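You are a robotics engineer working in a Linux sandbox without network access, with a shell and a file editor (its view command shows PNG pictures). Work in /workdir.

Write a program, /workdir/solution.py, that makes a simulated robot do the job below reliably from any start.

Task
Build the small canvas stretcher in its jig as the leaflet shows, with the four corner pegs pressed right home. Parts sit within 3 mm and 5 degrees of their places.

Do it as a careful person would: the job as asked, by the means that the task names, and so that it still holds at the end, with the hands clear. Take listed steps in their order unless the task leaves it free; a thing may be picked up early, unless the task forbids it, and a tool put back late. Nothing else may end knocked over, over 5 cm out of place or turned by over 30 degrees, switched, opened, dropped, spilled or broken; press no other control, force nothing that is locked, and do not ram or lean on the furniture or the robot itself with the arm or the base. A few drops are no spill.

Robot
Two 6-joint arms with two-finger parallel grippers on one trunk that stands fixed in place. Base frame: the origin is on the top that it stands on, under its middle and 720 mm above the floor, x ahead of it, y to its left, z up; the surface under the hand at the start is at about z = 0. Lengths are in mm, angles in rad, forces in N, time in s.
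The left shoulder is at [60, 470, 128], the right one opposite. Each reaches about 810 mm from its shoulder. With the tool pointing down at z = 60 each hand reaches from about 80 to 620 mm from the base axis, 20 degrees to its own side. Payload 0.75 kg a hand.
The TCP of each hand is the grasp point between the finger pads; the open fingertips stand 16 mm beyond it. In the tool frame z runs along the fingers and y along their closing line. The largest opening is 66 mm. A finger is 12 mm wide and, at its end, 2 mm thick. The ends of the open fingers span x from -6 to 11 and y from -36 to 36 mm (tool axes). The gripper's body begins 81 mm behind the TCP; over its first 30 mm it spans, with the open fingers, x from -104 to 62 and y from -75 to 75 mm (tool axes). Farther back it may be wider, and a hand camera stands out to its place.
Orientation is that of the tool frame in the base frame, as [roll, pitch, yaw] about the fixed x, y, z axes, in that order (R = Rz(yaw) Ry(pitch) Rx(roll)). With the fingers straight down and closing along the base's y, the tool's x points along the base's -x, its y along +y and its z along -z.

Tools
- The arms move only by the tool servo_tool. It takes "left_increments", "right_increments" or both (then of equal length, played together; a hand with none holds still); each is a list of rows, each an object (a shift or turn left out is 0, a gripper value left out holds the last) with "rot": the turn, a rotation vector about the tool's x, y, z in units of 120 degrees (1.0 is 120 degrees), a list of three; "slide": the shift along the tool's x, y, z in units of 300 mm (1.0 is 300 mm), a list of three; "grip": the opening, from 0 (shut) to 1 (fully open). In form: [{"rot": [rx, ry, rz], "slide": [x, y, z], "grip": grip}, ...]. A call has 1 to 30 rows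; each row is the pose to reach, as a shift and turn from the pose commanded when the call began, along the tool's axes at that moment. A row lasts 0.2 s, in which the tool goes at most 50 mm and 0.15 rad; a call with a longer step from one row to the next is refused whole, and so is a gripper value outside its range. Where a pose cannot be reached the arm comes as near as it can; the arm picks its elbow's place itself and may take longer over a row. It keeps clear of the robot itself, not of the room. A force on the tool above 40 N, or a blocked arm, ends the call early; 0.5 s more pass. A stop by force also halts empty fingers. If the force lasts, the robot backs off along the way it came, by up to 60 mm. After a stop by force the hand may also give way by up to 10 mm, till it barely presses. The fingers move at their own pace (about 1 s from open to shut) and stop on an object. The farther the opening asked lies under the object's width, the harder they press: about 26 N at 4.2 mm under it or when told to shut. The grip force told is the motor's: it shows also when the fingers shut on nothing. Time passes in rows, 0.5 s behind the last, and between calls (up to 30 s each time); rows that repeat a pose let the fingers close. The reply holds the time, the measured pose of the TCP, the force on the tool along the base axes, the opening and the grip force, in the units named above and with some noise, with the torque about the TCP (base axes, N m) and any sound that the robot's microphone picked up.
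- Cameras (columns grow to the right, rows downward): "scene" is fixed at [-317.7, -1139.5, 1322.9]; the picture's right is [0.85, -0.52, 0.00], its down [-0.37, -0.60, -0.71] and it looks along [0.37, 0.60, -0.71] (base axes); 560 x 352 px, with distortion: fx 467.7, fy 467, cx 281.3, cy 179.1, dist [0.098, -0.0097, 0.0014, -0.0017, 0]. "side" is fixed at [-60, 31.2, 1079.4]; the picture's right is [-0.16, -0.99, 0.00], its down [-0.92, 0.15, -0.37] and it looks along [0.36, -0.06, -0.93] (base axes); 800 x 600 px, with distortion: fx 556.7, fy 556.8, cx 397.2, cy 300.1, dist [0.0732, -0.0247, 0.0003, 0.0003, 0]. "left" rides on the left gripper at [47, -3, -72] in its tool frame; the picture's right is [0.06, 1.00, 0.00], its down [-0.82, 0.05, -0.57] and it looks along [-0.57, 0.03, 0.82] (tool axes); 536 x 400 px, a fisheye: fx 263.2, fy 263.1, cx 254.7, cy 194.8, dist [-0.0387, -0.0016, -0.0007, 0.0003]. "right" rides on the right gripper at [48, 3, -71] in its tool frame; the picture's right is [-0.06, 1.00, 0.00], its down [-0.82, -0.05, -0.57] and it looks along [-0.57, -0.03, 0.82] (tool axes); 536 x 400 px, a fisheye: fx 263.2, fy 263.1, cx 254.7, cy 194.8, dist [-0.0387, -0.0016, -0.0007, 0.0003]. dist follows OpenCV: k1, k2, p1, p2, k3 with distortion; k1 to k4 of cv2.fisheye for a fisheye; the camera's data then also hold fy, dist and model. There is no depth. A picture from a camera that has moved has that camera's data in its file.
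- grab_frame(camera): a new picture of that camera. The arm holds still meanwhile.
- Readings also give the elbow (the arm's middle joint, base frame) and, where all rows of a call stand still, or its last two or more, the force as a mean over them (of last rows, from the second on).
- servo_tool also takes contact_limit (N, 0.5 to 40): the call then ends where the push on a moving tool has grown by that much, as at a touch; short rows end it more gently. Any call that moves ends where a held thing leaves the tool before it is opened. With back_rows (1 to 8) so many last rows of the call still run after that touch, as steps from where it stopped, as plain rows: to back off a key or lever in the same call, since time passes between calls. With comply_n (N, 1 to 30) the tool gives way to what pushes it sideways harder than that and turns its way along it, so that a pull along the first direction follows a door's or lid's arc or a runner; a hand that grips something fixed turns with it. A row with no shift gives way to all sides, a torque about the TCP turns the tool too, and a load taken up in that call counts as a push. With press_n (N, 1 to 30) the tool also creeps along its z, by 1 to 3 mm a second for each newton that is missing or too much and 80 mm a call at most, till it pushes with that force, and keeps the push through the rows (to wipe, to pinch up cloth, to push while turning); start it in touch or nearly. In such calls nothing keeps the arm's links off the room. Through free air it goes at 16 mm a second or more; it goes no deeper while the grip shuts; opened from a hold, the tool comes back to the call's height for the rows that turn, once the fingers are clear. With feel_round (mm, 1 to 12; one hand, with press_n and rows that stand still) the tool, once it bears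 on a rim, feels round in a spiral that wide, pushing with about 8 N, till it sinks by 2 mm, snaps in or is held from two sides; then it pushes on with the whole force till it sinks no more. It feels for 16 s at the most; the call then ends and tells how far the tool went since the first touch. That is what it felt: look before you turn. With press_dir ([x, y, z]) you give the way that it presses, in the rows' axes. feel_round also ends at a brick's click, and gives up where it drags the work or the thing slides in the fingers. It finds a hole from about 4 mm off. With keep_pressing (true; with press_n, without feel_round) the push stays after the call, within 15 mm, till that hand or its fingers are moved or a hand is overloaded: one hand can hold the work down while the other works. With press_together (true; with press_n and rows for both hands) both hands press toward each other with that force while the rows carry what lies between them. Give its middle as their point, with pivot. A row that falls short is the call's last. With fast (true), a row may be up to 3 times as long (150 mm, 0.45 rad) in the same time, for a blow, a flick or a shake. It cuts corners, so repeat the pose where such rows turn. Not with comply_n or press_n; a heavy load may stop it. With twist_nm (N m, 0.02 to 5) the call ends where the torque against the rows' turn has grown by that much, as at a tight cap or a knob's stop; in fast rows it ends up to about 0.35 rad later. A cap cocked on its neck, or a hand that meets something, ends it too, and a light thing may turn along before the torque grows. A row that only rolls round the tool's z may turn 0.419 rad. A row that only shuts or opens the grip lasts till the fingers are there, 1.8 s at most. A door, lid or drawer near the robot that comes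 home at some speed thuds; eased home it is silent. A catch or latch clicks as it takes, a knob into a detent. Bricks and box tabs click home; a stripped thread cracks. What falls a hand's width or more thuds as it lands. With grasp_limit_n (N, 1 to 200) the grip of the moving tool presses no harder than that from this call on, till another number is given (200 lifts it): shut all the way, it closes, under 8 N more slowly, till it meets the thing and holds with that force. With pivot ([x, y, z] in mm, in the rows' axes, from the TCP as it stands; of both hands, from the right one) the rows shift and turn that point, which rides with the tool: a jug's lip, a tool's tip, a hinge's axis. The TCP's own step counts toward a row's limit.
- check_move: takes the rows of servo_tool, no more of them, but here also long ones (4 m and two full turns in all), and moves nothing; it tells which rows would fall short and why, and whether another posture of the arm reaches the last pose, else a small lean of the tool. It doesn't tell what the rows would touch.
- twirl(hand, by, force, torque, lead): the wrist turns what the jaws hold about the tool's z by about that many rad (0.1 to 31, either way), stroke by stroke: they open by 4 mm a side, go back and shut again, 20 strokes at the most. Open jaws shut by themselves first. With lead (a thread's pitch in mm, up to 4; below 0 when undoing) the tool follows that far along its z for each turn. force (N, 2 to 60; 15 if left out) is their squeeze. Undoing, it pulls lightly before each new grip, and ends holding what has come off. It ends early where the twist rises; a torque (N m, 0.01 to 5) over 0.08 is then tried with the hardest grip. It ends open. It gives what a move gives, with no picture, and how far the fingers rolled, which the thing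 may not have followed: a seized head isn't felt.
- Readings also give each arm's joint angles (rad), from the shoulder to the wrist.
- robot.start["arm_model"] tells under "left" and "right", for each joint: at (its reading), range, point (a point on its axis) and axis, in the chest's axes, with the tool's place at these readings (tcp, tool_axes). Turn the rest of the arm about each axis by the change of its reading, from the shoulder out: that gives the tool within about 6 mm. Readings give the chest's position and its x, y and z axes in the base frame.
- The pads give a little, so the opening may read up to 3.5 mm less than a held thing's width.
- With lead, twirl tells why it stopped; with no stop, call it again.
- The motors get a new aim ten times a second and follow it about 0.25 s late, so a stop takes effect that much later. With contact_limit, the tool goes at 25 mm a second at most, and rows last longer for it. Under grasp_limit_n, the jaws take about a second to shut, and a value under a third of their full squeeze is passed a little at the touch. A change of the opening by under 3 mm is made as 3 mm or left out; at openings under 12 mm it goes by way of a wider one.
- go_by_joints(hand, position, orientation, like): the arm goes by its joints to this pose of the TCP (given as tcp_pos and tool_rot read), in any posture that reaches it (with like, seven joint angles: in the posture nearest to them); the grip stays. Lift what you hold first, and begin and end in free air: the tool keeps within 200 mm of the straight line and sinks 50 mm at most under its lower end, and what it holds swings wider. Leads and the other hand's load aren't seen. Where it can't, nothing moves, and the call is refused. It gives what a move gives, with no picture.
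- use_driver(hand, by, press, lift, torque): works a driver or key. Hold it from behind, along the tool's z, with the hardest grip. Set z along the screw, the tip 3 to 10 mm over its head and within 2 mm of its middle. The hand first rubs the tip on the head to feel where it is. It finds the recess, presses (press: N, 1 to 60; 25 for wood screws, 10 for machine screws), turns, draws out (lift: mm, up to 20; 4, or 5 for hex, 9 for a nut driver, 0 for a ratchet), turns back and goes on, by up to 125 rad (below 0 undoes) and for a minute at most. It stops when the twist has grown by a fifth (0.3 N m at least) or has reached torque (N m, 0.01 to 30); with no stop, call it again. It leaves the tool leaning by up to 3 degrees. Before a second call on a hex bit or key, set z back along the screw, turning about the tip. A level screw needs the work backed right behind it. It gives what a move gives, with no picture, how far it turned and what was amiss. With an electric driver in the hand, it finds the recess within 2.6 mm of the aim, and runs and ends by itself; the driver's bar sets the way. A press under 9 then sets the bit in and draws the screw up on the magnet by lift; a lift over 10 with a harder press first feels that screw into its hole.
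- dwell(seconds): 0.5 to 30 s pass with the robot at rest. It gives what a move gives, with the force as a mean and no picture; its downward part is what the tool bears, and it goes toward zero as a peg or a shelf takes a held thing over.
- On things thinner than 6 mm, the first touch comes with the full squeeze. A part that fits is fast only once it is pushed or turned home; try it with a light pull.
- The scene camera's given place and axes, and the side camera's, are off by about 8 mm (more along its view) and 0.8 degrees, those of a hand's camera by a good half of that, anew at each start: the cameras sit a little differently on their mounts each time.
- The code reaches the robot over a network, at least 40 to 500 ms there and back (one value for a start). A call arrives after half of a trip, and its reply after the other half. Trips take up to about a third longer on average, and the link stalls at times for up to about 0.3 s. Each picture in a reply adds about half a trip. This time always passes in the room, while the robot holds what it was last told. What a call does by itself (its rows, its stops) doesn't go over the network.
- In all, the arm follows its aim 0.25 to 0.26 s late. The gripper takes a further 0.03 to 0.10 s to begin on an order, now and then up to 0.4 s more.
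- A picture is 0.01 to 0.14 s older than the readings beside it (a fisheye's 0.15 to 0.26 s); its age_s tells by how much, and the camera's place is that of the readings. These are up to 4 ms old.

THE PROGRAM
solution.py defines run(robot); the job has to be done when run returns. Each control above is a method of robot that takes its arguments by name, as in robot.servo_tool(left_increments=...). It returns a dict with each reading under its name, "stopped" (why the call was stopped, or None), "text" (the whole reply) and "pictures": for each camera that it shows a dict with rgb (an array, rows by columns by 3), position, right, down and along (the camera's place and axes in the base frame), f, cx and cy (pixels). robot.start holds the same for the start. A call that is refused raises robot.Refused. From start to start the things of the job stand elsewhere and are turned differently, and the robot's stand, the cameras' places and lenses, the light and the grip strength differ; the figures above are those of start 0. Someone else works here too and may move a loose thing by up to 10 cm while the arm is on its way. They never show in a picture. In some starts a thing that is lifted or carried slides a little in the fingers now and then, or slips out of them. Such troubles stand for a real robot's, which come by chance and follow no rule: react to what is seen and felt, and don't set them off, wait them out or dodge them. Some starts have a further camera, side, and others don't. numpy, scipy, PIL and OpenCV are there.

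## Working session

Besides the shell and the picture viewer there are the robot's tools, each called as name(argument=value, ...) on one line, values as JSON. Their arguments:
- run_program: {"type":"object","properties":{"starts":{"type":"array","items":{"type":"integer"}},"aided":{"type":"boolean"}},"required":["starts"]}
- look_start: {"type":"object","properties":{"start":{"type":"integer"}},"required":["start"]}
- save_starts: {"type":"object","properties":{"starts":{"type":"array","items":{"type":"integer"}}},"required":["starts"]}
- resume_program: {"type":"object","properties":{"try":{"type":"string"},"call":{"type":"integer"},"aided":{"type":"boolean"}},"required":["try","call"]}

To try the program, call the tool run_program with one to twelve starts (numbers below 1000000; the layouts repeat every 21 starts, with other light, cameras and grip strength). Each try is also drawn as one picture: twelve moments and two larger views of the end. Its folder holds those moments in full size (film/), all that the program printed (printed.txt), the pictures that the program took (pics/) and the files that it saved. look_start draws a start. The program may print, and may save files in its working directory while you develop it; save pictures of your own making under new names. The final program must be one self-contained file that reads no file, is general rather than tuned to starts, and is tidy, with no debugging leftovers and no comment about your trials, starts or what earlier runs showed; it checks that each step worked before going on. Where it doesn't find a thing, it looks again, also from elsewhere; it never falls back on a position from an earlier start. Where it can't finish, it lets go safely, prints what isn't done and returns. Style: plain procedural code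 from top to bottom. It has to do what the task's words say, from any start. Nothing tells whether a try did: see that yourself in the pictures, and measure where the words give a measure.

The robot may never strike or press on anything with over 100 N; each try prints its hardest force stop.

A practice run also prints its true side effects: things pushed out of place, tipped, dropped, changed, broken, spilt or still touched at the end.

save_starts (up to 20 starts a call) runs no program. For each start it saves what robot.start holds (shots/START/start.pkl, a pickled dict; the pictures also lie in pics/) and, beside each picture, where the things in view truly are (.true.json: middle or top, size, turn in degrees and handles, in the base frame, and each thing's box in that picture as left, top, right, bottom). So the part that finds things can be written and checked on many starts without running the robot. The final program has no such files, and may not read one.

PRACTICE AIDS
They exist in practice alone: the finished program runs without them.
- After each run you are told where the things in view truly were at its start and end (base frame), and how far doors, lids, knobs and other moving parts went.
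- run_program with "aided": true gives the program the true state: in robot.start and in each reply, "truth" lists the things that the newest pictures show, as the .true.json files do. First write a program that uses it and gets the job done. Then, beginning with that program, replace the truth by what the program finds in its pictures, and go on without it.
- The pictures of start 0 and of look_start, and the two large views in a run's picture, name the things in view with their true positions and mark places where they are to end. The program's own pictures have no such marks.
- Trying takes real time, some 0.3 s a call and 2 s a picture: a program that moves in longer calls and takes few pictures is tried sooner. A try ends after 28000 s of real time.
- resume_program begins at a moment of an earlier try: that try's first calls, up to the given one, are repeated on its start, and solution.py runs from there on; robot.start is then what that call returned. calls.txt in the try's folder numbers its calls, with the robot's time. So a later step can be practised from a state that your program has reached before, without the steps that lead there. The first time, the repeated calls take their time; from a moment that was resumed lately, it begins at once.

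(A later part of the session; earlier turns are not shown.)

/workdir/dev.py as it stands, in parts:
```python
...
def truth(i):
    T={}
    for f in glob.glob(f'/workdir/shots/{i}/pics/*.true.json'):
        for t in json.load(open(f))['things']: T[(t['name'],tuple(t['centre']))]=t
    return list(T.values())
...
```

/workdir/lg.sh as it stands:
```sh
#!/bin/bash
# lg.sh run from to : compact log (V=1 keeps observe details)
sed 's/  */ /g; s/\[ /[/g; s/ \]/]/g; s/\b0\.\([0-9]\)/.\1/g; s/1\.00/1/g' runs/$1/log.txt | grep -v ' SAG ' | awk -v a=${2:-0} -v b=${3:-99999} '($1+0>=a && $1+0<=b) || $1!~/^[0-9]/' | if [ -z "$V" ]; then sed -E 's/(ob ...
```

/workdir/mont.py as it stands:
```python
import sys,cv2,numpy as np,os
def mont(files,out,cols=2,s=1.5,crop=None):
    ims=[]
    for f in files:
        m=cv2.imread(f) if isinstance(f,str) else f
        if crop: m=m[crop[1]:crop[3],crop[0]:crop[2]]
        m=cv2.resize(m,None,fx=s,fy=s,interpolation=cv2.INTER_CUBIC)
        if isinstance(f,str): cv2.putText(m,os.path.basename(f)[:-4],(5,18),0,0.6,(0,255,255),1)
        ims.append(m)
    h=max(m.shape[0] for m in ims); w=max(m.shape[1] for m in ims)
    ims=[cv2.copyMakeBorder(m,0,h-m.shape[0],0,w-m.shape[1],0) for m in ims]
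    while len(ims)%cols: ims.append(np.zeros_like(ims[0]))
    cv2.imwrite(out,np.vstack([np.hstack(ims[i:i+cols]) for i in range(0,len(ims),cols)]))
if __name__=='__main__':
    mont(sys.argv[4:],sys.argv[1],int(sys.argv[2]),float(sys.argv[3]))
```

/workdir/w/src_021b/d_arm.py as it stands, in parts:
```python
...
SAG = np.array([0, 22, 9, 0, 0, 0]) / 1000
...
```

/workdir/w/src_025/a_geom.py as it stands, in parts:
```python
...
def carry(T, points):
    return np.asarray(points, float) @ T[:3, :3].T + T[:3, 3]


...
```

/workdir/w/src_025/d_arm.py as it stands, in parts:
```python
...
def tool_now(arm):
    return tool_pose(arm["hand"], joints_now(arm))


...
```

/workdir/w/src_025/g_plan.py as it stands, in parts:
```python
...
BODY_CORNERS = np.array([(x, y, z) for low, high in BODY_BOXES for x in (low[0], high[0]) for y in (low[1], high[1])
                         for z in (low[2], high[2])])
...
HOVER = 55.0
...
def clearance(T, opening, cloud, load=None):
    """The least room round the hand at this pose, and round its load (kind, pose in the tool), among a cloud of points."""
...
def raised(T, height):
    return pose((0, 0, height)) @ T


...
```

```bash
cd /workdir; V=1 W=220 ./lg.sh 026_start21 449 504 | head -40; V=1 W=220 ./lg.sh 026_start28 339 426 | head -60
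```

```text
449 800 MOVE peg right [605.81 -278.13 5.] [260. 231.27 18.] False 41 50 5.67
453 820 observe peg pe:59/.90/.84 ji:114/1/1 cam [1.06 -1.34 -2.17 .37 -.23 .7] thing [-0. -.52 3.3 .18 0. 0.] #73
456 827 at grasp [.13 .05 1.82] [-1.2 1.7 -.4]
458 830 closed [-.74 -.65 -.76] [-4.3 -1.2 2.4] .00
458 830 SETBACK the part is not in the fingers
497 877 stock [] -> []
499 877 MOVE peg right [607.15 -275.06 5.] [540. -368.73 18.] False 46 45 5.76
503 897 observe peg pe:61/.00/.06 ji:69/1/1 cam [-.53 2.05 .84 -.38 -.31 .13] thing [0. 0. -0. -0. -0. -0.] #74
503 897 SETBACK a corner peg is not where it was
339 638 MOVE peg right [589.83 -269.58 5.] [228.53 -.56 48.] False 32 60 6.37
343 645 observe peg pe:60/1/1 cam [-.19 -.1 -.05 .02 .02 -.06] thing [-0. .92 .84 4.92 0. 0.] #62
347 656 at grasp [-.76 .24 1.12] [-1. -1.1 .5]
349 658 closed [.22 .41 2.05] [-1.9 -1.4 2.4] 8.90
351 663 lifted [3. .9 .3] 8.90
352 663 observe peg pe:20/.60/.67 cam [0. 0. 0. 0. 0. 0.] thing [-.25 -.19 .49 -.02 .12 -0.] #63
352 663 SETBACK no clear way for the right arm
357 678 MOVE peg right [590.15 -265.92 111.17] [268.53 -.31 48.] False 32 60 2.10
361 696 observe peg pe:20/.60/.64 ji:160/.87/.93 cr:45/.91/.92 sh:209/.99/.98 lo:249/.91/.97 lo:33/1/1 cam [-.2 -1.04 .11 -.11 .18 .19] thing [.67 .3 -.01 -.09 -.06 .24] #64
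364 702 observe peg pe:20/.60/.64 ji:230/.86/.86 cr:74/.96/1 sh:284/.91/.95 lo:266/.89/.97 lo:32/1/1 sh:56/.95/1 cam [-.98 -1.78 -.33 -.26 .34 .14] thing [.98 -.11 -.59 -.21 -.31 .25] #65
367 707 observe peg pe:18/.56/.60 ji:219/.84/.85 cr:113/.99/1 sh:266/.88/.98 lo:252/.93/.97 lo:36/1/1 sh:77/.97/.96 cam [-1.17 -1.91 -.63 -.3 .33 .2] thing [.94 -.28 -.88 -.16 -.34 .31] #66
367 707 LOAD SEARCH .66 .66 [-.1 -.08 .2 -.02 .01 -0.]
367 707 observe peg pe:19/.53/.57 ji:219/.84/.85 cr:113/.99/1 sh:266/.88/.98 lo:252/.93/.97 lo:36/1/1 sh:77/.97/.96 cam [-1.17 -1.91 -.63 -.3 .33 .2] thing [1.06 -.23 -1.07 -.15 -.35 .31] #67
368 712 set down [-.5 .27 1.83 -.51 .31 -.1] [-.7 -2.7 2.5]
374 720 observe peg pe:35/.23/.21 ji:249/.88/.90 cr:109/.83/1 sh:213/.98/.94 lo:249/.92/1 lo:130/.99/.96 sh:34/1/1 cam [-.63 -1.48 -.63 -.15 .31 .27] thing [-5.81 -1.58 .01 -0. 0. -0.] #68
374 720 SETBACK the corner peg did not stay where it was put
419 780 peg .75 [266. 0. 48.] .31
419 780 peg .96 [600. 226. 5.] .62
419 780 stock [('peg', ([268., -0., 48.]))] -> [('peg', ([600., 226., 5.]))]
423 795 MOVE peg left [600.02 226.42 5.] [260. 240.05 18.] False 32 60 5.62
425 800 STOPPED servo_tool stopped in row 22 (left hand): the force on the tool passed its limit at 43 N (the readings are from after the stop); the commanded pose is now the measured one
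425 800 SETBACK stopped in row 22 (left hand): the force on the tool passed its limit at 43 N (the readings are from after the stop); the commanded pose is now the measured one
```

```bash
cd /workdir; python3 mont.py w/m.png 2 0.75 runs/026_start21/v073.jpg runs/026_start21/v074.jpg runs/026_start28/v067.jpg runs/026_start28/v068.jpg; V=1 W=220 ./lg.sh 026_start28 565 700 | grep -v "^[0-9]* [0-9]* \(peg\|long\|short\)" | cut -c1-200 | head -50
```

```text
569 1022 observe peg pe:18/.56/.50 ji:178/.74/.77 cr:218/.95/.77 sh:187/.99/.97 lo:109/.88/.85 lo:110/.97/.93 sh:87/.97/1 cam [.18 -.48 -.21 -.04 -.2 -.02] thing [.51 .06 .13 .44 -3.16 0.] #81
569 1022 seated? [.51 .06 -5.78 .44 -3.16 0.]
572 1030 touch [-.22 .15 6.94] [-2.9 3.2 8.9]
573 1034 press 26 [.29 -3.38 5.33] [.6 -2.4 35.7]
578 1042 observe peg pe:20/.60/.53 ji:158/.77/.90 cr:226/.91/.79 sh:185/.98/.91 lo:105/.87/.89 lo:117/.96/.92 sh:69/1/1 cam [.1 -.43 -.57 .02 -.18 -.08] thing [.21 -.29 .35 -.83 -1.75 0.] #82
578 1042 seated? [.21 -.29 -4.97 -.83 -1.75 0.]
582 1053 touch [-.82 1.01 6.1] [-3.3 4.1 8.6]
583 1056 STOPPED servo_tool stopped in row 14 (left hand): the force on the tool passed its limit at 42 N (the readings are from after the stop); the commanded pose is now the measured one
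583 1056 SETBACK stopped in row 14 (left hand): the force on the tool passed its limit at 42 N (the readings are from after the stop); the commanded pose is now the measured one
620 1098 stock [] -> []
624 1102 MOVE peg left [222.55 134.73 34.97] [222.7 134.41 30.] True 0 1 .04
628 1110 observe peg pe:13/.46/.53 ji:269/.83/.82 cr:161/.94/1 sh:193/.98/.91 lo:182/.98/.93 sh:196/.97/.87 cam [.34 -.59 -.3 -.06 -.3 -.1] thing [.51 -.27 .38 -1.35 -2.58 0.] #83
628 1110 seated? [.71 -.56 -4.57 -2.17 -4.33 0.]
631 1118 touch [.45 -.59 6.15] [-1.5 1.6 9.1]
632 1122 press 26 [1. -1.52 5.24] [-.2 .8 33.2]
637 1129 observe peg pe:24/.58/.44 ji:284/.82/.83 cr:162/.94/1 sh:187/.99/.97 lo:182/.95/.85 sh:175/1/1 cam [.25 -.27 .04 .02 -.24 -.05] thing [.28 .2 .13 1.54 -1.99 0.] #84
637 1129 seated? [.28 .2 -5.11 1.54 -1.99 0.]
640 1138 touch [-.35 .54 5.34] [-.8 2.5 7.]
641 1141 STOPPED servo_tool stopped in row 14 (left hand): the force on the tool passed its limit at 45 N (the readings are from after the stop); the commanded pose is now the measured one
641 1141 SETBACK stopped in row 14 (left hand): the force on the tool passed its limit at 45 N (the readings are from after the stop); the commanded pose is now the measured one
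678 1183 stock [] -> []
682 1188 MOVE peg left [223.01 134.55 35.11] [222.7 134.41 30.] True 0 1 .07
686 1195 observe peg pe:23/1/1 ji:208/.77/.76 cr:187/.96/.92 sh:101/.99/.95 lo:200/.89/.86 lo:77/.86/1 sh:81/1/1 cam [.19 -.78 -.41 -.09 -.2 -.08] thing [-1.6 .23 -.72 1.93 5.39 -0.] #85
686 1195 seated? [-1.3 .44 -5.88 3.47 3.4 .11]
690 1206 touch [-1.08 -.15 5.58] [-1.4 4. 6.9]
691 1210 SOUND heard: snap
691 1210 press 26 [-1.83 .34 -.13] [-.4 -.9 34.9]
696 1218 observe peg pe:20/1/1 ji:193/.76/.81 cr:183/.96/.83 sh:106/.99/.95 lo:198/.89/.90 lo:74/.99/1 sh:84/.96/.88 cam [-.21 -.89 .09 -.15 -.13 -.09] thing [-1.09 .29 -.6 1.87 4. 0.] #86
696 1218 seated? [-1.09 .29 -.6 1.87 4. 0.]
698 1218 MOVE peg left [600.02 226.42 5.] [140. -239.95 18.] False 46 45 7.24
700 1228 STOPPED servo_tool stopped in row 15 (left hand): the force on the tool passed its limit at 46 N (the readings are from after the stop); the commanded pose is now the measured one
700 1228 SETBACK stopped in row 15 (left hand): the force on the tool passed its limit at 46 N (the readings are from after the stop); the commanded pose is now the measured one
```

View /workdir/w/m.png

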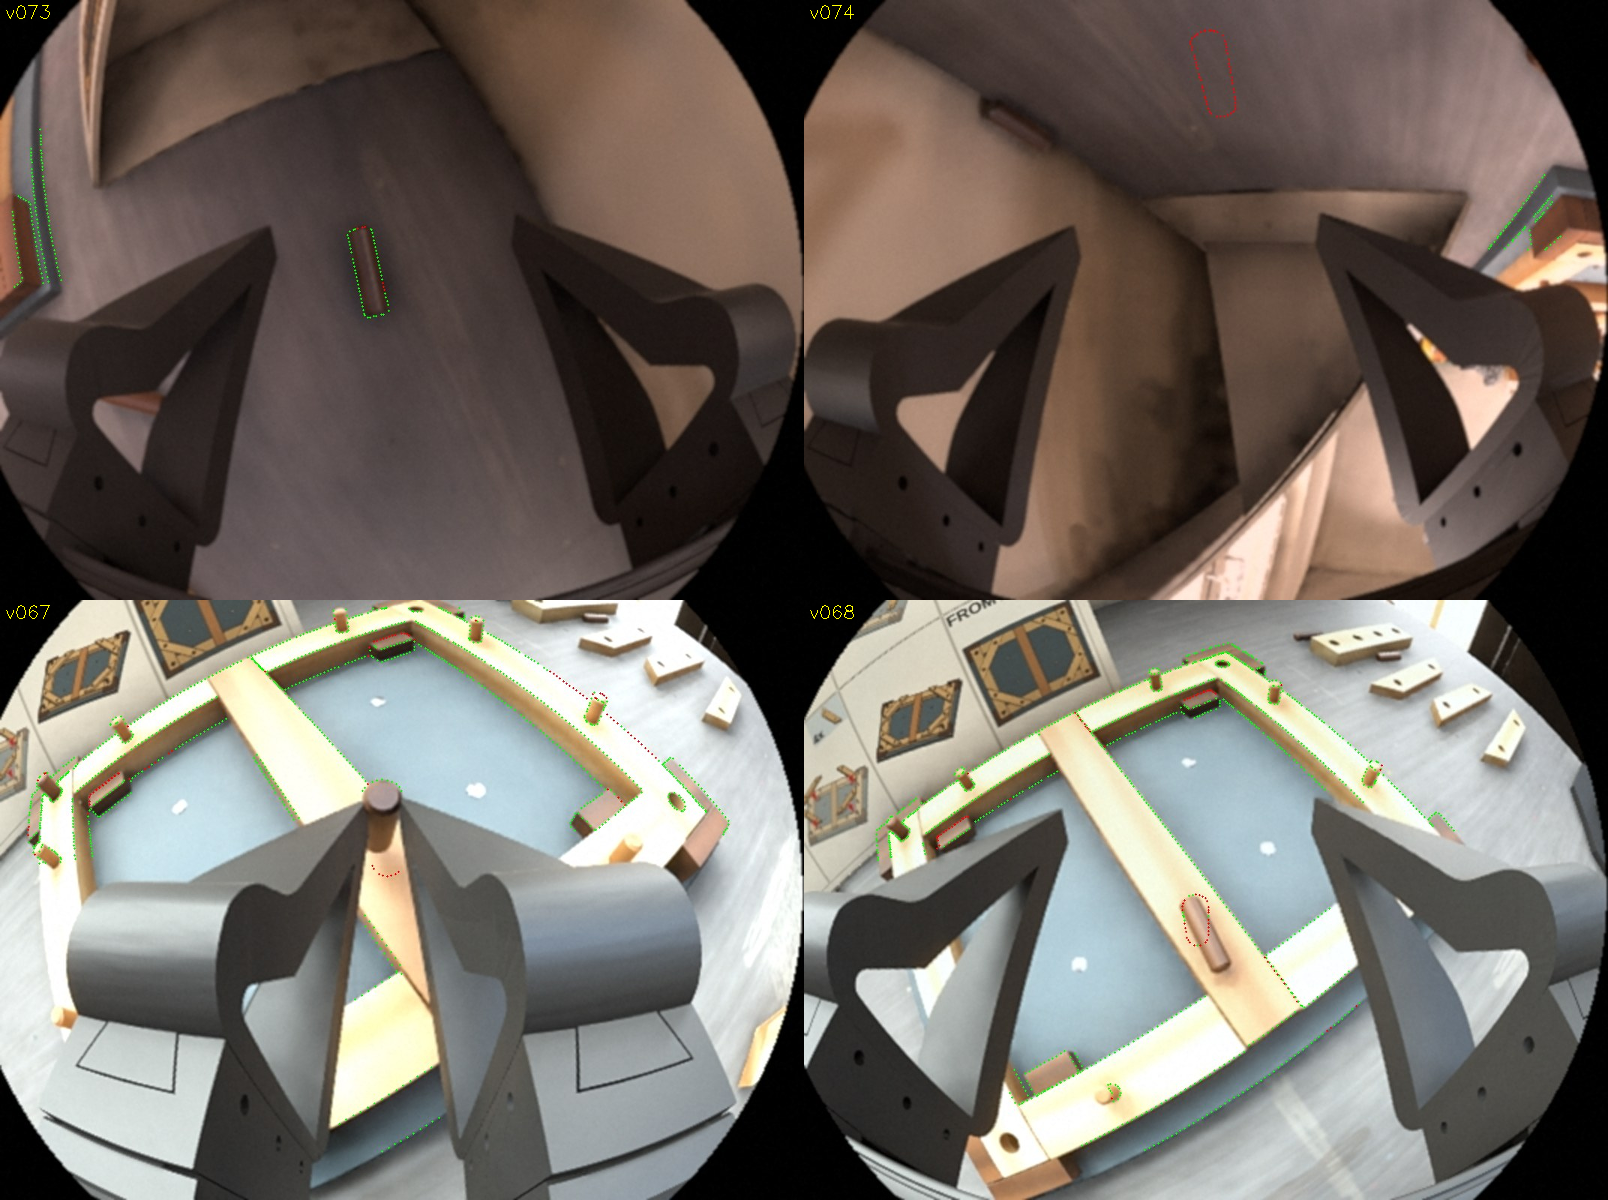

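```bash
cd /workdir; cat > st1.py <<'E'
import re,glob,sys,numpy as np
def nums(s): return [float(x) for x in re.findall(r'-?\d+\.?\d*(?:e-?\d+)?',s)]
for f in sorted(sum([glob.glob('runs/%s_start*/log.txt'%r) for r in sys.argv[1:]],[])):
    L=open(f).read().split('\n')
    for i,l in enumerate(L):
        if ' MOVE peg' in l:
            n=nums(l.split('MOVE')[1]); hand='left' if 'left' in l else 'right'
            if n[2]>8: continue
            r=np.hypot(n[0]-60,n[1]-(470 if hand=='left' else -470))
            seg=[x for x in L[i+1:i+14] if ' SAG ' not in x]
            g=[x for x in seg if 'at grasp' in x]; c=[x for x in seg if ' closed ' in x]; ob=[x for x in seg if 'observe' in x]
            if not g or not c: continue
            print(f[5:-8],l.split()[0],'r %3.0f lean %2d'%(r,n[6]),'z %5.1f -> %5.1f'%(nums(g[0].split('grasp')[1])[2],nums(c[0].split('closed')[1])[2]),'open',c[0].split()[-1],' '.join(re.search(r'pe:\S+',o).group() for o in ob[:2]), ' '.join(o.split()[-1] for o in ob[:2]))
E
python3 st1.py 025 026 | sort -k4 -n | cut -c1-110
```

```text
026_start21 2159 r 245 lean 15 z   9.2 ->   0.0 open 22.90 pe:18/0.61/0.75 pe:25/0.16/0.38 #100 #101
026_start31 315 r 247 lean 40 z  -0.4 ->  -0.4 open 8.40 pe:61/0.98/0.95 pe:31/1.00/1.00 #61 #62
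026_start25 334 r 306 lean 40 z   0.9 ->   0.2 open 8.60 pe:60/0.98/0.95 pe:34/1.00/1.00 #64 #65
026_start32 387 r 316 lean 40 z   1.2 ->   0.7 open 8.40 pe:61/0.95/0.95 pe:31/0.97/0.96 #75 #76
026_start32 302 r 327 lean 40 z   0.7 ->   0.9 open 8.60 pe:62/0.97/0.95 pe:38/1.00/1.00 #56 #57
026_start23 254 r 347 lean 45 z   0.7 ->   1.2 open 8.30 pe:52/1.00/1.00 pe:21/1.00/1.00 #49 #50
025_start1 313 r 352 lean 30 z   0.4 ->   1.6 open 8.40 pe:58/0.88/0.83 pe:40/0.93/0.86 #47 #48
026_start30 499 r 352 lean 30 z   0.2 ->   0.3 open 8.40 pe:60/0.98/0.95 pe:42/1.00/1.00 #71 #72
025_start20 488 r 359 lean 41 z  -0.2 ->  -0.1 open 8.80 pe:62/0.92/0.83 pe:37/0.92/0.89 #95 #96
026_start30 425 r 365 lean 40 z   1.1 ->   0.6 open 8.40 pe:60/0.98/0.94 pe:31/0.97/0.95 #58 #59
026_start35 275 r 365 lean 40 z   1.3 ->   1.2 open 8.60 pe:61/0.89/0.84 pe:36/1.00/1.00 #52 #53
026_start32 465 r 387 lean 30 z   1.2 ->   0.5 open 8.40 pe:62/0.98/0.95 pe:33/1.00/1.00 #90 #91
026_start35 511 r 439 lean 30 z   0.5 ->   0.7 open 8.30 pe:67/1.00/1.00 pe:25/0.88/0.88 #100 #101
026_start31 473 r 440 lean 30 z   0.4 ->   1.2 open 8.40 pe:62/0.81/1.00 pe:31/1.00/1.00 #91 #92
026_start26 301 r 442 lean 30 z  -0.5 ->   0.5 open 8.30 pe:62/1.00/1.00 pe:40/1.00/1.00 #59 #60
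026_start25 411 r 453 lean 46 z   0.9 ->   0.3 open 8.90 pe:55/1.00/1.00 pe:14/0.93/0.94 #78 #79
026_start28 507 r 455 lean 32 z   0.4 ->   0.7 open 8.90 pe:60/0.97/0.89 pe:39/1.00/1.00 #69 #70
026_start29 440 r 456 lean 45 z   1.0 ->   0.7 open 8.30 pe:57/0.98/0.96 pe:22/0.64/0.64 #75 #76
025_start20 412 r 459 lean 30 z   0.6 ->   1.5 open 8.40 pe:62/1.00/1.00 pe:31/1.00/1.00 #81 #82
026_start34 308 r 459 lean 45 z  -0.6 ->  -0.2 open 8.40 pe:62/1.00/1.00 pe:17/0.82/0.84 #47 #48
026_start31 396 r 467 lean 30 z   0.7 ->   0.7 open 8.70 pe:60/0.98/0.95 pe:31/1.00/1.00 #77 #78
026_start26 374 r 468 lean 30 z  -0.4 ->   0.3 open 8.30 pe:60/1.00/1.00 pe:39/1.00/1.00 #73 #74
025_start1 534 r 469 lean 32 z   1.5 ->  -0.2 open 8.50 pe:60/0.68/1.00 pe:39/1.00/1.00 #89 #90
026_start21 548 r 470 lean 46 z   1.2 ->  -0.4 open 8.70 pe:62/0.97/0.93 pe:20/0.65/0.68 #75 #76
026_start23 331 r 475 lean 30 z   0.5 ->   0.9 open 8.30 pe:58/0.86/0.82 pe:41/0.88/0.92 #63 #64
025_start1 461 r 477 lean 30 z   1.5 ->   1.1 open 8.80 pe:60/1.00/1.00 pe:38/0.92/0.87 #75 #76
026_start28 265 r 478 lean 40 z   0.7 ->   0.4 open 8.10 pe:56/1.00/1.00 pe:34/1.00/1.00 #49 #50
026_start33 384 r 479 lean 30 z   0.6 ->   0.8 open 8.40 pe:62/1.00/1.00 pe:39/0.97/0.96 #64 #65
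025_start24 355 r 480 lean 40 z   1.4 ->   1.0 open 8.60 pe:61/0.98/0.95 pe:34/0.97/0.96 #59 #60
026_start35 429 r 480 lean 30 z   1.1 ->  -0.6 open 8.30 pe:62/1.00/1.00 pe:33/1.00/1.00 #82 #83
025_start24 504 r 481 lean 30 z   0.9 ->   0.1 open 8.30 pe:61/0.97/0.90 pe:40/1.00/1.00 #86 #87
026_start29 519 r 482 lean  0 z   0.9 ->  -0.9 open 34.80 pe:62/0.97/0.90 pe:31/1.00/1.00 #89 #90
026_start21 378 r 483 lean 30 z   0.9 ->  -0.7 open 8.40 pe:60/0.90/0.70 pe:40/0.97/0.96 #59 #60
025_start24 430 r 485 lean 30 z   0.4 ->   0.7 open 8.30 pe:59/0.97/0.89 pe:41/1.00/1.00 #72 #73
025_start6 376 r 485 lean 45 z  -0.3 ->  -0.2 open 8.40 pe:56/1.00/1.00 pe:18/0.89/0.90 #61 #62
026_start33 309 r 486 lean 30 z   0.1 ->   0.3 open 8.60 pe:61/0.93/0.79 pe:41/1.00/1.00 #48 #49
025_start1 387 r 490 lean 30 z   1.2 ->   0.9 open 8.80 pe:59/0.97/0.89 pe:37/1.00/1.00 #61 #62
026_start34 459 r 490 lean 30 z   0.4 ->   0.2 open 8.70 pe:61/0.95/0.88 pe:17/0.76/0.79 #74 #75
025_start6 480 r 491 lean 32 z   0.1 ->   0.6 open 8.20 pe:60/0.60/0.76 pe:36/0.92/0.86 #80 #81
026_start23 406 r 493 lean 30 z   1.2 ->   0.2 open 8.60 pe:61/1.00/1.00 pe:39/1.00/1.00 #79 #80
026_start34 532 r 495 lean 30 z   0.9 ->   0.3 open 8.40 pe:61/1.00/1.00 pe:20/1.00/1.00 #89 #90
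025_start20 341 r 501 lean 30 z  -0.2 ->  -0.1 open 8.80 pe:59/1.00/1.00 pe:33/1.00/1.00 #67 #68
026_start21 302 r 503 lean 45 z   1.0 ->   0.5 open 8.70 pe:58/1.00/1.00 pe:16/0.69/0.72 #46 #47
026_start30 570 r 504 lean 45 z  -0.4 ->  -0.1 open 8.40 pe:60/0.98/0.96 pe:16/0.88/0.89 #85 #86
026_start33 533 r 513 lean 45 z   0.7 ->   0.6 open 8.40 pe:55/0.69/0.85 pe:15/0.53/0.77 #92 #93
025_start20 263 r 525 lean 40 z   0.3 ->   0.3 open 8.80 pe:59/0.98/0.94 pe:31/1.00/1.00 #51 #52
026_start29 550 r 531 lean 32 z   1.4 ->   0.9 open 8.60 pe:61/0.97/0.90 pe:39/1.00/1.00 #95 #96
026_start35 355 r 531 lean 30 z   0.9 ->   0.8 open 8.30 pe:63/0.95/0.95 pe:45/0.38/0.08 #67 #68
026_start26 461 r 534 lean 46 z   1.0 ->  -0.3 open 8.30 pe:63/1.00/1.00 pe:20/0.75/0.76 #94 #95
026_start29 365 r 535 lean 30 z   1.2 ->  -0.2 open 8.30 pe:61/0.97/0.90 pe:38/1.00/1.00 #61 #62
026_start34 384 r 538 lean 30 z   0.5 ->   0.1 open 8.40 pe:60/0.82/0.95 pe:39/0.77/0.61 #61 #62
026_start29 286 r 557 lean 45 z   1.0 ->   0.2 open 8.30 pe:59/0.92/0.88 pe:21/1.00/1.00 #44 #45
026_start33 453 r 557 lean 32 z   1.2 ->   0.8 open 8.70 pe:62/0.94/0.95 pe:42/0.95/0.92 #77 #78
025_start6 450 r 560 lean 20 z   1.9 ->  -0.1 open 8.60 pe:60/0.93/0.92 pe:35/0.66/0.64 #74 #75
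026_start28 339 r 566 lean 32 z   1.1 ->   2.0 open 8.90 pe:60/1.00/1.00 pe:20/0.60/0.67 #62 #63
026_start21 449 r 579 lean 41 z   1.8 ->  -0.8 open 0.00 pe:59/0.90/0.84 pe:61/0.00/0.06 #73 #74
026_start21 499 r 581 lean 46 z   1.2 ->  -0.4 open 8.70 pe:61/0.00/0.06 pe:62/0.97/0.93 #74 #75
026_start28 423 r 592 lean 32 z   0.4 ->   0.7 open 8.90 pe:60/0.97/0.89 #69
026_start28 466 r 592 lean 46 z   0.4 ->   0.7 open 8.90 pe:60/0.97/0.89 pe:39/1.00/1.00 #69 #70
026_start23 535 r 601 lean 41 z   1.9 ->   1.5 open 8.00 pe:64/0.89/0.68 pe:35/0.66/0.61 #97 #98
```

```bash
cd /workdir; grep -h " press " runs/02[56]_start*/log.txt | sed 's/  */ /g' | awk '{print}' | python3 -c "
import sys,re,numpy as np
R=[[float(x) for x in re.findall(r'-?\d+\.?\d*',l.split('press')[1])] for l in sys.stdin]
R=np.array(R); np.set_printoptions(suppress=True,precision=1,linewidth=200)
print(len(R)); print('dz',np.sort(R[:,3])); print('side',np.sort(np.hypot(R[:,1],R[:,2]))); print('F',np.sort(R[:,6])); print(R[R[:,3]>2])"; grep -c "snap" runs/02[56]_start*/log.txt | tr '\n' ' '; sed -n 423,427p runs/026_start28/calls.txt | cut -c1-300; cat dev.py
```

```text
63
dz [-1.7 -1.4 -1.3 -1.3 -1.2 -1.1 -1.1 -1.1 -0.9 -0.9 -0.9 -0.8 -0.8 -0.8 -0.7 -0.7 -0.7 -0.7 -0.7 -0.6 -0.6 -0.6 -0.6 -0.6 -0.6 -0.6 -0.5 -0.5 -0.5 -0.5 -0.4 -0.4 -0.4 -0.4 -0.4 -0.4 -0.4 -0.4 -0.3
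 -0.3 -0.3 -0.3 -0.2 -0.2 -0.2 -0.2 -0.1 -0.1 -0.1 -0.1 -0.1 -0.1 -0.  -0.   0.1  0.1  0.2  0.3  0.3  0.4  0.6  5.2  5.3]
side [0.1 0.3 0.3 0.4 0.4 0.4 0.5 0.5 0.5 0.5 0.6 0.6 0.6 0.6 0.6 0.6 0.7 0.7 0.8 0.8 0.8 0.8 0.8 0.8 0.9 0.9 0.9 0.9 0.9 1.  1.  1.  1.  1.  1.  1.  1.1 1.1 1.1 1.1 1.1 1.2 1.2 1.2 1.2 1.3 1.4 1.5 1.5
 1.5 1.6 1.6 1.7 1.7 1.8 1.8 1.9 2.  2.1 2.1 2.2 2.2 3.4]
F [26.8 28.  28.  28.2 28.7 28.7 28.7 29.1 29.1 29.2 29.2 29.2 29.2 29.3 29.3 29.5 29.5 29.6 29.6 29.8 29.9 30.1 30.1 30.2 30.3 30.5 30.5 30.6 31.1 31.1 31.1 31.2 31.3 31.4 31.5 31.5 31.6 31.6 31.7
 31.8 31.9 32.  32.  32.  32.  32.1 32.2 32.3 32.3 32.3 32.4 32.4 32.4 32.4 32.5 32.6 32.6 33.2 34.1 34.7 34.7 34.9 35.7]
[[26.   0.3 -3.4  5.3  0.6 -2.4 35.7]
 [26.   1.  -1.5  5.2 -0.2  0.8 33.2]]
runs/025_start1/log.txt:4 runs/025_start20/log.txt:4 runs/025_start24/log.txt:4 runs/025_start6/log.txt:4 runs/026_start21/log.txt:3 runs/026_start23/log.txt:4 runs/026_start25/log.txt:4 runs/026_start26/log.txt:4 runs/026_start28/log.txt:2 runs/026_start29/log.txt:4 runs/026_start30/log.txt:4 runs/026_start31/log.txt:4 runs/026_start32/log.txt:4 runs/026_start33/log.txt:4 runs/026_start34/log.txt:4 runs/026_start35/log.txt:4 423 795.1 s check_move
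424 795.3 s check_move
425 800.3 s servo_tool
426 801.5 s servo_tool
427 802.3 s go_by_joints
import pickle,glob,json,sys,time,os
os.environ.setdefault('OMP_NUM_THREADS','1')
for f in sorted(glob.glob('/workdir/src/*.py')): exec(compile(open(f).read(),f,'exec'))
from mont import mont
np.set_printoptions(linewidth=200,suppress=True,precision=2)
D6=np.array([1,1,1,57.3,57.3,57.3])
TRUE_NAME={'long stretcher bar':'long','short stretcher bar':'short','cross bar':'cross','small mitred brace':'brace','corner peg':'peg','peg block':'block'}
def truth(i):
    T={}
    for f in glob.glob(f'/workdir/shots/{i}/pics/*.true.json'):
        for t in json.load(open(f))['things']: T[(t['name'],tuple(t['centre']))]=t
    return list(T.values())
def draw(view,s=2):
    m=cv2.resize(view['rgb'][...,::-1].astype(np.uint8),None,fx=s,fy=s,interpolation=cv2.INTER_CUBIC); E=view.get('fit')
    if E:
      for p,ok in zip(E['pixel'],E['fitting']): cv2.circle(m,tuple(np.round((p+0.5)*s-0.5).astype(int).tolist()),1,(0,255,0) if ok else (0,0,255),-1)
    return m
LOG=print
```

View /workdir/runs/026_start28/film.png

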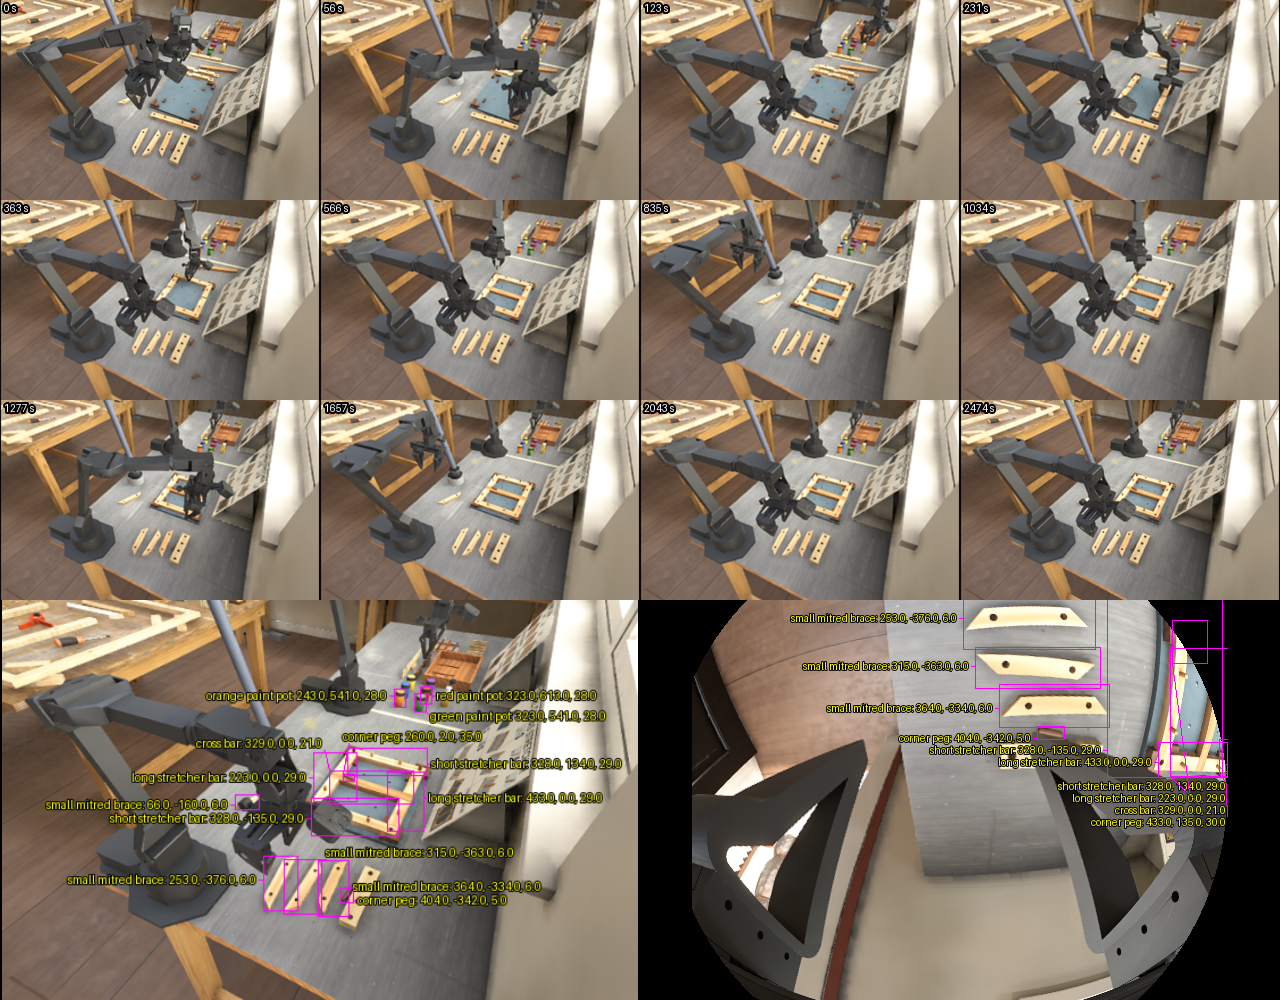

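```bash
cd /workdir; cat > q1.py <<'E'
from dev import *
for f in sorted(glob.glob('runs/026_start28/s*.pkl'),key=lambda f:int(f.split('/s')[-1][:-4])):
    n,sc=pickle.load(open(f,'rb'))
    if n in (425,468,700,743,785,829,872):
        a=sc['arms'][0]; T=tool_now(a); print(n,T[:3,3],T[:3,2],T[:3,0],a['force'], clearance(T,66,sc['room']))
        c=carry(T,BODY_CORNERS); print('  max x',c[c[:,0].argmax()],'min y',c[c[:,1].argmin()], 'max z', c[c[:,2].argmax()])
print(sc['things'][0]['pose'][:3,3])
E
python3 q1.py; grep found runs/026_start28/log.txt | cut -c 700-900; ls runs/026_start28/pics | wc -l; ls runs/026_start28/pics | sed -n 1,3p;  ls runs/026_start28/pics | grep png | tr '\n' ' ' | cut -c1-2500
```

```text
425 [539.66 266.43 137.52] [ 0.27 -0.38 -0.88] [ 0.39 -0.8   0.46] [ 1.5 -3.7  2. ] 25.251061898905277
  max x [594.33 311.56 226.03] min y [532.91 237.28 222.7 ] max z [532.87 341.72 368.56]
468 [508.77 251.34  73.82] [ 0.22 -0.5  -0.84] [-0.85  0.33 -0.41] [ 0.9 -2.   0.4] 25.174743735969116
  max x [597.84 293.84 190.68] min y [478.7  222.47 179.8 ] max z [473.96 318.94 304.72]
700 [525.74 273.42 100.39] [ 0.48 -0.47 -0.74] [-0.75  0.22 -0.63] [-3.6  1.4  3.3] 35.929973184753976
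  max x [575.92 326.31 234.85] min y [473.02 240.85 195.93] max z [424.74 335.74 312.54]
743 [543.33 290.01 138.88] [ 0.34 -0.43 -0.84] [ 0.21 -0.83  0.51] [-4.5  1.5  3.6] 24.358375635165544
  max x [589.96 329.59 234.38] min y [520.79 263.5  222.19] max z [512.95 369.78 366.5 ]
785 [535.66 260.26 128.64] [ 0.26 -0.39 -0.88] [ 0.46 -0.76  0.47] [-4.  -0.6  2.5] 27.491265004018146
  max x [590.16 311.6  213.82] min y [462.63 232.69 210.91] max z [531.83 341.64 357.68]
829 [522.16 244.07 101.8 ] [ 0.33 -0.53 -0.78] [-0.69  0.43 -0.58] [-2.1 -2.4  0.3] 25.023127210433927
  max x [587.8  276.14 236.18] min y [466.15 220.01 197.99] max z [445.87 317.33 320.67]
872 [543.55 290.72 139.48] [ 0.34 -0.43 -0.84] [ 0.21 -0.84  0.51] [-3.5  1.8  4.3] 24.213876602571418
  max x [590.23 329.38 235.34] min y [520.6  263.87 222.58] max z [513.18 369.33 367.51]
[328.53   0.05   0.  ]

752
000_left.json
000_left.png
000_right.json
000_left.png 000_right.png 000_scene.png 000_side.png 001_left.png 002_right.png 012_right.png 015_right.png 020_right.png 025_right.png 030_right.png 034_right.png 037_right.png 041_right.png 044_right.png 048_right.png 054_left.png 056_left.png 061_left.png 066_left.png 071_left.png 075_left.png 078_left.png 082_left.png 085_left.png 089_left.png 096_left.png 1000_right.png 1003_right.png 1006_right.png 1009_right.png 1012_right.png 1027_left.png 1030_left.png 1033_left.png 1036_left.png 1039_left.png 1044_right.png 1047_right.png 1050_right.png 1053_right.png 1056_right.png 105_left.png 1070_left.png 1073_left.png 1076_left.png 1079_left.png 1082_left.png 1087_right.png 1091_right.png 1094_right.png 1097_right.png 109_left.png 1100_right.png 1113_left.png 1116_left.png 1119_left.png 1122_left.png 1125_left.png 112_left.png 1130_right.png 1133_right.png 1136_right.png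 1139_right.png 1142_right.png 1158_left.png 1161_left.png 1164_left.png 1167_left.png 116_left.png 1170_left.png 1175_right.png 1178_right.png 1181_right.png 1184_right.png 1187_right.png 118_left.png 1201_left.png 1204_left.png 1207_left.png 1210_left.png 1213_left.png 1218_right.png 1221_right.png 1224_right.png 1227_right.png 1230_right.png 123_left.png 1245_left.png 1248_left.png 1251_left.png 1254_left.png 1257_left.png 1262_right.png 1265_right.png 1268_right.png 1271_right.png 1274_right.png 1287_left.png 1290_left.png 1293_left.png 1296_left.png 1299_left.png 1304_right.png 1307_right.png 130_left.png 1311_right.png 1314_right.png 1317_right.png 1332_left.png 1335_left.png 1338_left.png 1341_left.png 1344_left.png 1349_right.png 1352_right.png 1355_right.png 1358_right.png 1361_right.png 1375_left.png 1378_left.png 137_left.png 1381_left.png 1384_left.png 1387_left.png 1393_right.png 1396_right.png 1399_right.png 1402_right.png 1405_right.png 1419_left.png 1422_left.png 1425_left.png 1428_left.png 1431_left.png 1436_right.png 1439_right.png 1442_right.png 1445_right.png 1448_right.png 145_left.png 1461_left.png 1464_left.png 1467_left.png 1470_left.png 1473_left.png 1479_right.png 1482_right.png 1485_right.png 1488_right.png 148_left.png 1491_right.png 1506_left.png 1509_left.png 1512_left.png 1515_left.png 1518_left.png 1523_right.png 1526_right.png 1529_right.png 152_left.png 1532_right.png 1535_right.png 1549_left.png 154_left.png 1552_left.png 1555_left.png 1558_left.png 1561_left.png 1567_right.png 156_left.png 1570_right.png 1573_right.png 1576_right.png 1579_right.png 1593_le
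```

```bash
cd /workdir; grep " found " runs/026_start28/log.txt | sed 's/  */ /g' | rev | cut -c1-140 | rev; ls runs/026_start28/pics | grep -E "^(37[0-9]|38[0-9]|39[0-9]|40[0-9]|41[0-9])_.*png" | tr '\n' ' '; python3 mont.py w/m.png 3 1.0 runs/026_start28/pics/000_side.png runs/026_start28/pics/000_scene.png $(ls runs/026_start28/pics/{38,39,40}?_left.png)
```

```text
378_left.png 387_right.png 396_right.png 406_right.png 409_right.png 412_right.png bash: rev: command not found
bash: rev: command not found
ls: cannot access 'runs/026_start28/pics/38?_left.png': No such file or directory
ls: cannot access 'runs/026_start28/pics/39?_left.png': No such file or directory
ls: cannot access 'runs/026_start28/pics/40?_left.png': No such file or directory
```

View /workdir/w/m.png

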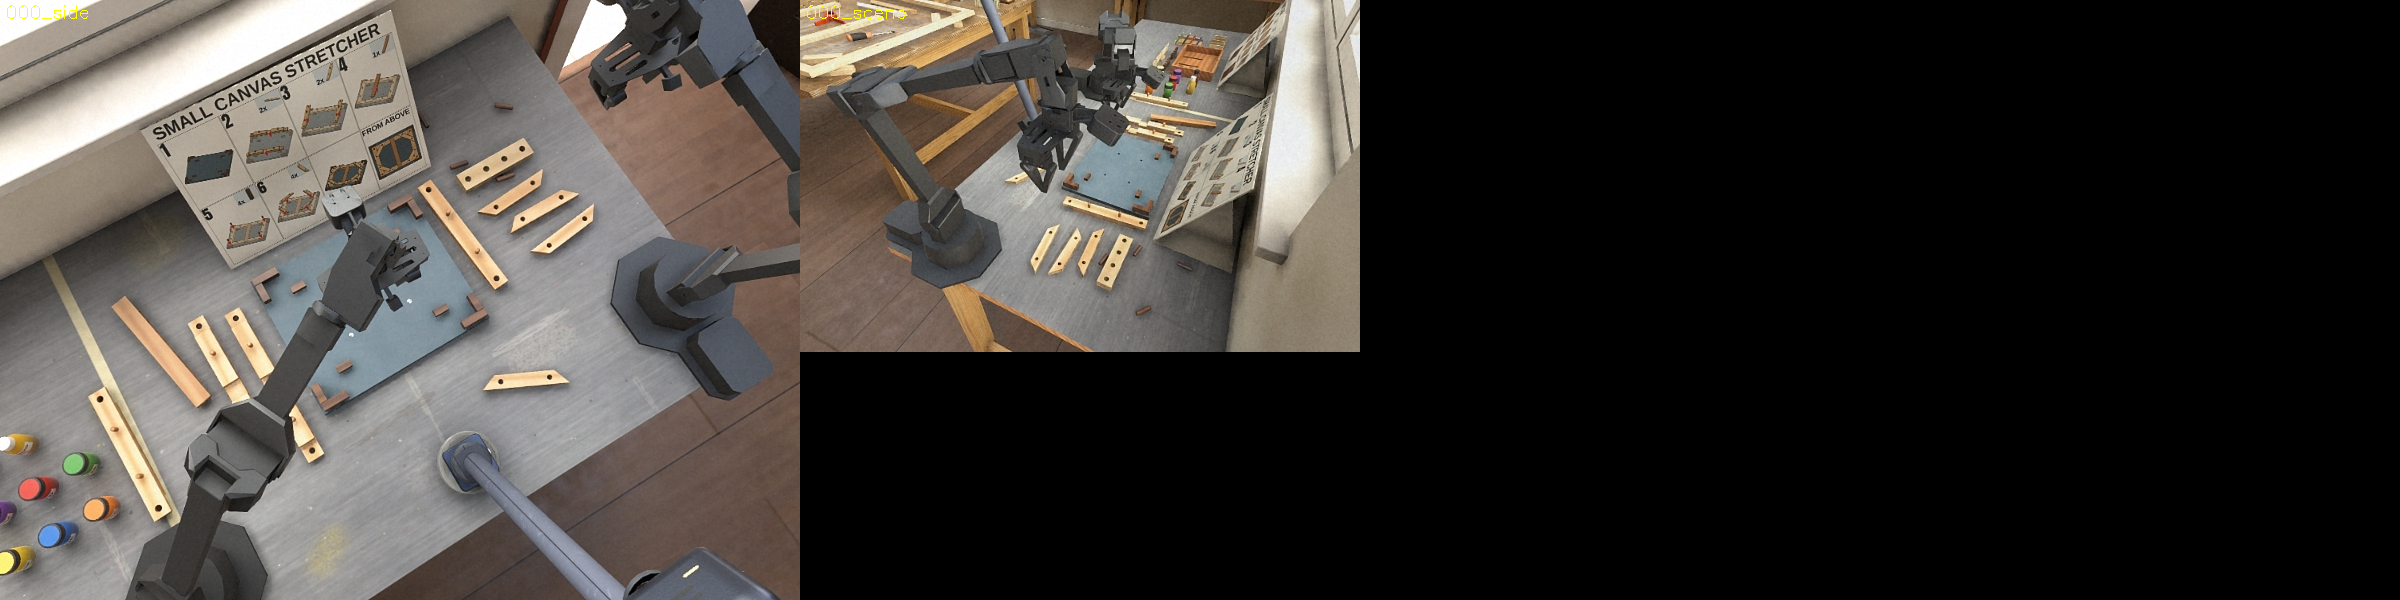

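```bash
cd /workdir; for s in 025_start1 026_start25 026_start28 026_start30 026_start35; do grep " found " runs/$s/log.txt | sed 's/  */ /g' | grep -o ")\] -\?[0-9.]* \[" ; done; python3 - <<'E'
from dev import *
n,sc=pickle.load(open('runs/026_start28/s419.pkl' if os.path.exists('runs/026_start28/s419.pkl') else 'runs/026_start28/s425.pkl','rb'))
r=sc['room']; st=r[(r[:,0]>480)&(r[:,0]<640)&(np.abs(r[:,1])<400)&(r[:,2]<200)]; print(st[:,1].min(),st[:,1].max())
for i in range(20):
    try:
        t=[t for t in truth(i) if t['name']=='leaflet']; print(i,t[0]['centre'],{k:v for k,v in t[0].items() if k in('size','turn','turn_deg')})
    except Exception as e: pass
E
```

```text
)] 3.03 [
)] -25.87 [
)] -20.05 [
)] 87.50 [
)] 8.81 [
-235.0 195.0
1 [597.0, 1.0, 133.0] {'size': [420.0, 193.0, 265.0]}
10 [600.0, 10.0, 133.0] {'size': [420.0, 193.0, 265.0]}
16 [592.0, 8.0, 133.0] {'size': [420.0, 193.0, 265.0]}
17 [596.0, 0.0, 133.0] {'size': [420.0, 193.0, 265.0]}
18 [595.0, 95.0, 133.0] {'size': [420.0, 193.0, 265.0]}
19 [596.0, -100.0, 133.0] {'size': [420.0, 193.0, 265.0]}
```

```bash
cd /workdir; ls runs/026_start28/s*.pkl | sed 's/.*\/s//; s/.pkl//' | sort -n | tr '\n' ' '; cat > q1.py <<'E'
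from dev import *
n,sc=pickle.load(open('runs/026_start28/s425.pkl','rb'))
for a in sc['arms']:
    for T,p in a['failed']:
        H=raised(T,HOVER); print(a['hand'],p,T[:3,3],T[:3,2],T[:3,0],[round(clearance(H,o,sc['room']),1) for o in (66,28)],[round(clearance(T,o,sc['room']),1) for o in (66,28)])
        c=carry(H,BODY_CORNERS); print('  max x',c[c[:,0].argmax()],'min y',c[c[:,1].argmin()])
n,sc=pickle.load(open('runs/026_start28/s872.pkl','rb'))
for a in sc['arms']:
    for T,p in a['failed']:
        H=raised(T,HOVER); print(a['hand'],p,T[:3,3],T[:3,2],T[:3,0],[round(clearance(H,o,sc['room']),1) for o in (66,28)],[round(clearance(T,o,sc['room']),1) for o in (66,28)])
E
python3 q1.py
```

```text
74 108 141 174 215 233 237 260 294 335 352 356 374 419 425 462 468 505 535 583 620 641 678 696 700 737 743 779 785 823 829 866 872 908 914 952 958 995 1001 1038 1044 1080 1086 1124 1130 1167 1173 1210 1216 1252 1258 1296 1302 1339 1345 1382 1388 1424 1430 1468 1474 1511 1517 1554 1560 1596 1602 1640 1646 left 1.5 [331.03   0.07  31.  ] [ 0.  0. -1.] [-1.   -0.01  0.  ] [np.float64(93.0), np.float64(93.0)] [np.float64(80.0), np.float64(80.0)]
  max x [441.25 -35.25 186.  ] min y [305.49 -75.09 191.  ]
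left 1.5 [588.34 234.65  17.5 ] [ 0.35 -0.41 -0.84] [ 0.79 -0.34  0.5 ] [np.float64(0.2), np.float64(10.9)] [np.float64(-2.6), np.float64(10.6)]
  max x [619.94 253.15 155.02] min y [543.47 196.14 169.28]
right 1.5 [215.56   7.5   63.68] [ 0.74 -0.46 -0.49] [ 0.42 -0.26  0.87] [np.float64(26.2), np.float64(26.2)] [np.float64(10.6), np.float64(10.6)]
  max x [205.88 101.81 180.93] min y [126.76 -25.63 180.98]
right 1.5 [254.18   8.57  64.  ] [ 0.74 -0.46 -0.5 ] [ 0.42 -0.26  0.87] [np.float64(47.3), np.float64(47.3)] [np.float64(12.1), np.float64(12.1)]
  max x [244.85 102.56 181.78] min y [165.89 -24.98 181.78]
left 1.5 [331.03   0.07  31.  ] [ 0.  0. -1.] [-1.   -0.01  0.  ] [np.float64(93.0), np.float64(93.0)] [np.float64(80.0), np.float64(80.0)]
left 1.5 [588.34 234.65  17.5 ] [ 0.35 -0.41 -0.84] [ 0.79 -0.34  0.5 ] [np.float64(0.2), np.float64(10.9)] [np.float64(-2.6), np.float64(10.6)]
left 1.5 [595.24 231.65  18.66] [ 0.53 -0.49 -0.69] [-0.65  0.28 -0.71] [np.float64(0.7), np.float64(7.8)] [np.float64(0.0), np.float64(13.1)]
left 1.5 [223.96 132.25  51.  ] [ 0. -0. -1.] [-0.51  0.86 -0.  ] [np.float64(93.0), np.float64(93.0)] [np.float64(93.0), np.float64(93.0)]
left 1.5 [223.25 131.27  50.91] [-0.01  0.03 -1.  ] [-0.17  0.98  0.03] [np.float64(93.0), np.float64(93.0)] [np.float64(93.0), np.float64(93.0)]
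left 1.5 [584.23 236.43  18.66] [ 0.53 -0.49 -0.69] [-0.65  0.28 -0.71] [np.float64(4.3), np.float64(16.3)] [np.float64(4.4), np.float64(13.1)]
left 1.5 [603.56 228.05  16.04] [ 0.48 -0.47 -0.74] [ 0.7  -0.3   0.64] [np.float64(-4.4), np.float64(8.5)] [np.float64(-4.4), np.float64(7.0)]
left 1.5 [582.83 237.03  17.5 ] [ 0.35 -0.41 -0.84] [ 0.79 -0.34  0.5 ] [np.float64(0.7), np.float64(13.6)] [np.float64(1.5), np.float64(11.9)]
left 1.5 [584.23 236.43  18.66] [ 0.53 -0.49 -0.69] [-0.65  0.28 -0.71] [np.float64(4.3), np.float64(16.3)] [np.float64(4.4), np.float64(13.1)]
left 1.5 [603.56 228.05  16.04] [ 0.48 -0.47 -0.74] [ 0.7  -0.3   0.64] [np.float64(-4.4), np.float64(8.5)] [np.float64(-4.4), np.float64(7.0)]
right 1.5 [215.56   7.5   63.68] [ 0.74 -0.46 -0.49] [ 0.42 -0.26  0.87] [np.float64(26.2), np.float64(26.2)] [np.float64(10.6), np.float64(10.6)]
right 1.5 [254.18   8.57  64.  ] [ 0.74 -0.46 -0.5 ] [ 0.42 -0.26  0.87] [np.float64(47.3), np.float64(47.3)] [np.float64(12.1), np.float64(12.1)]
```

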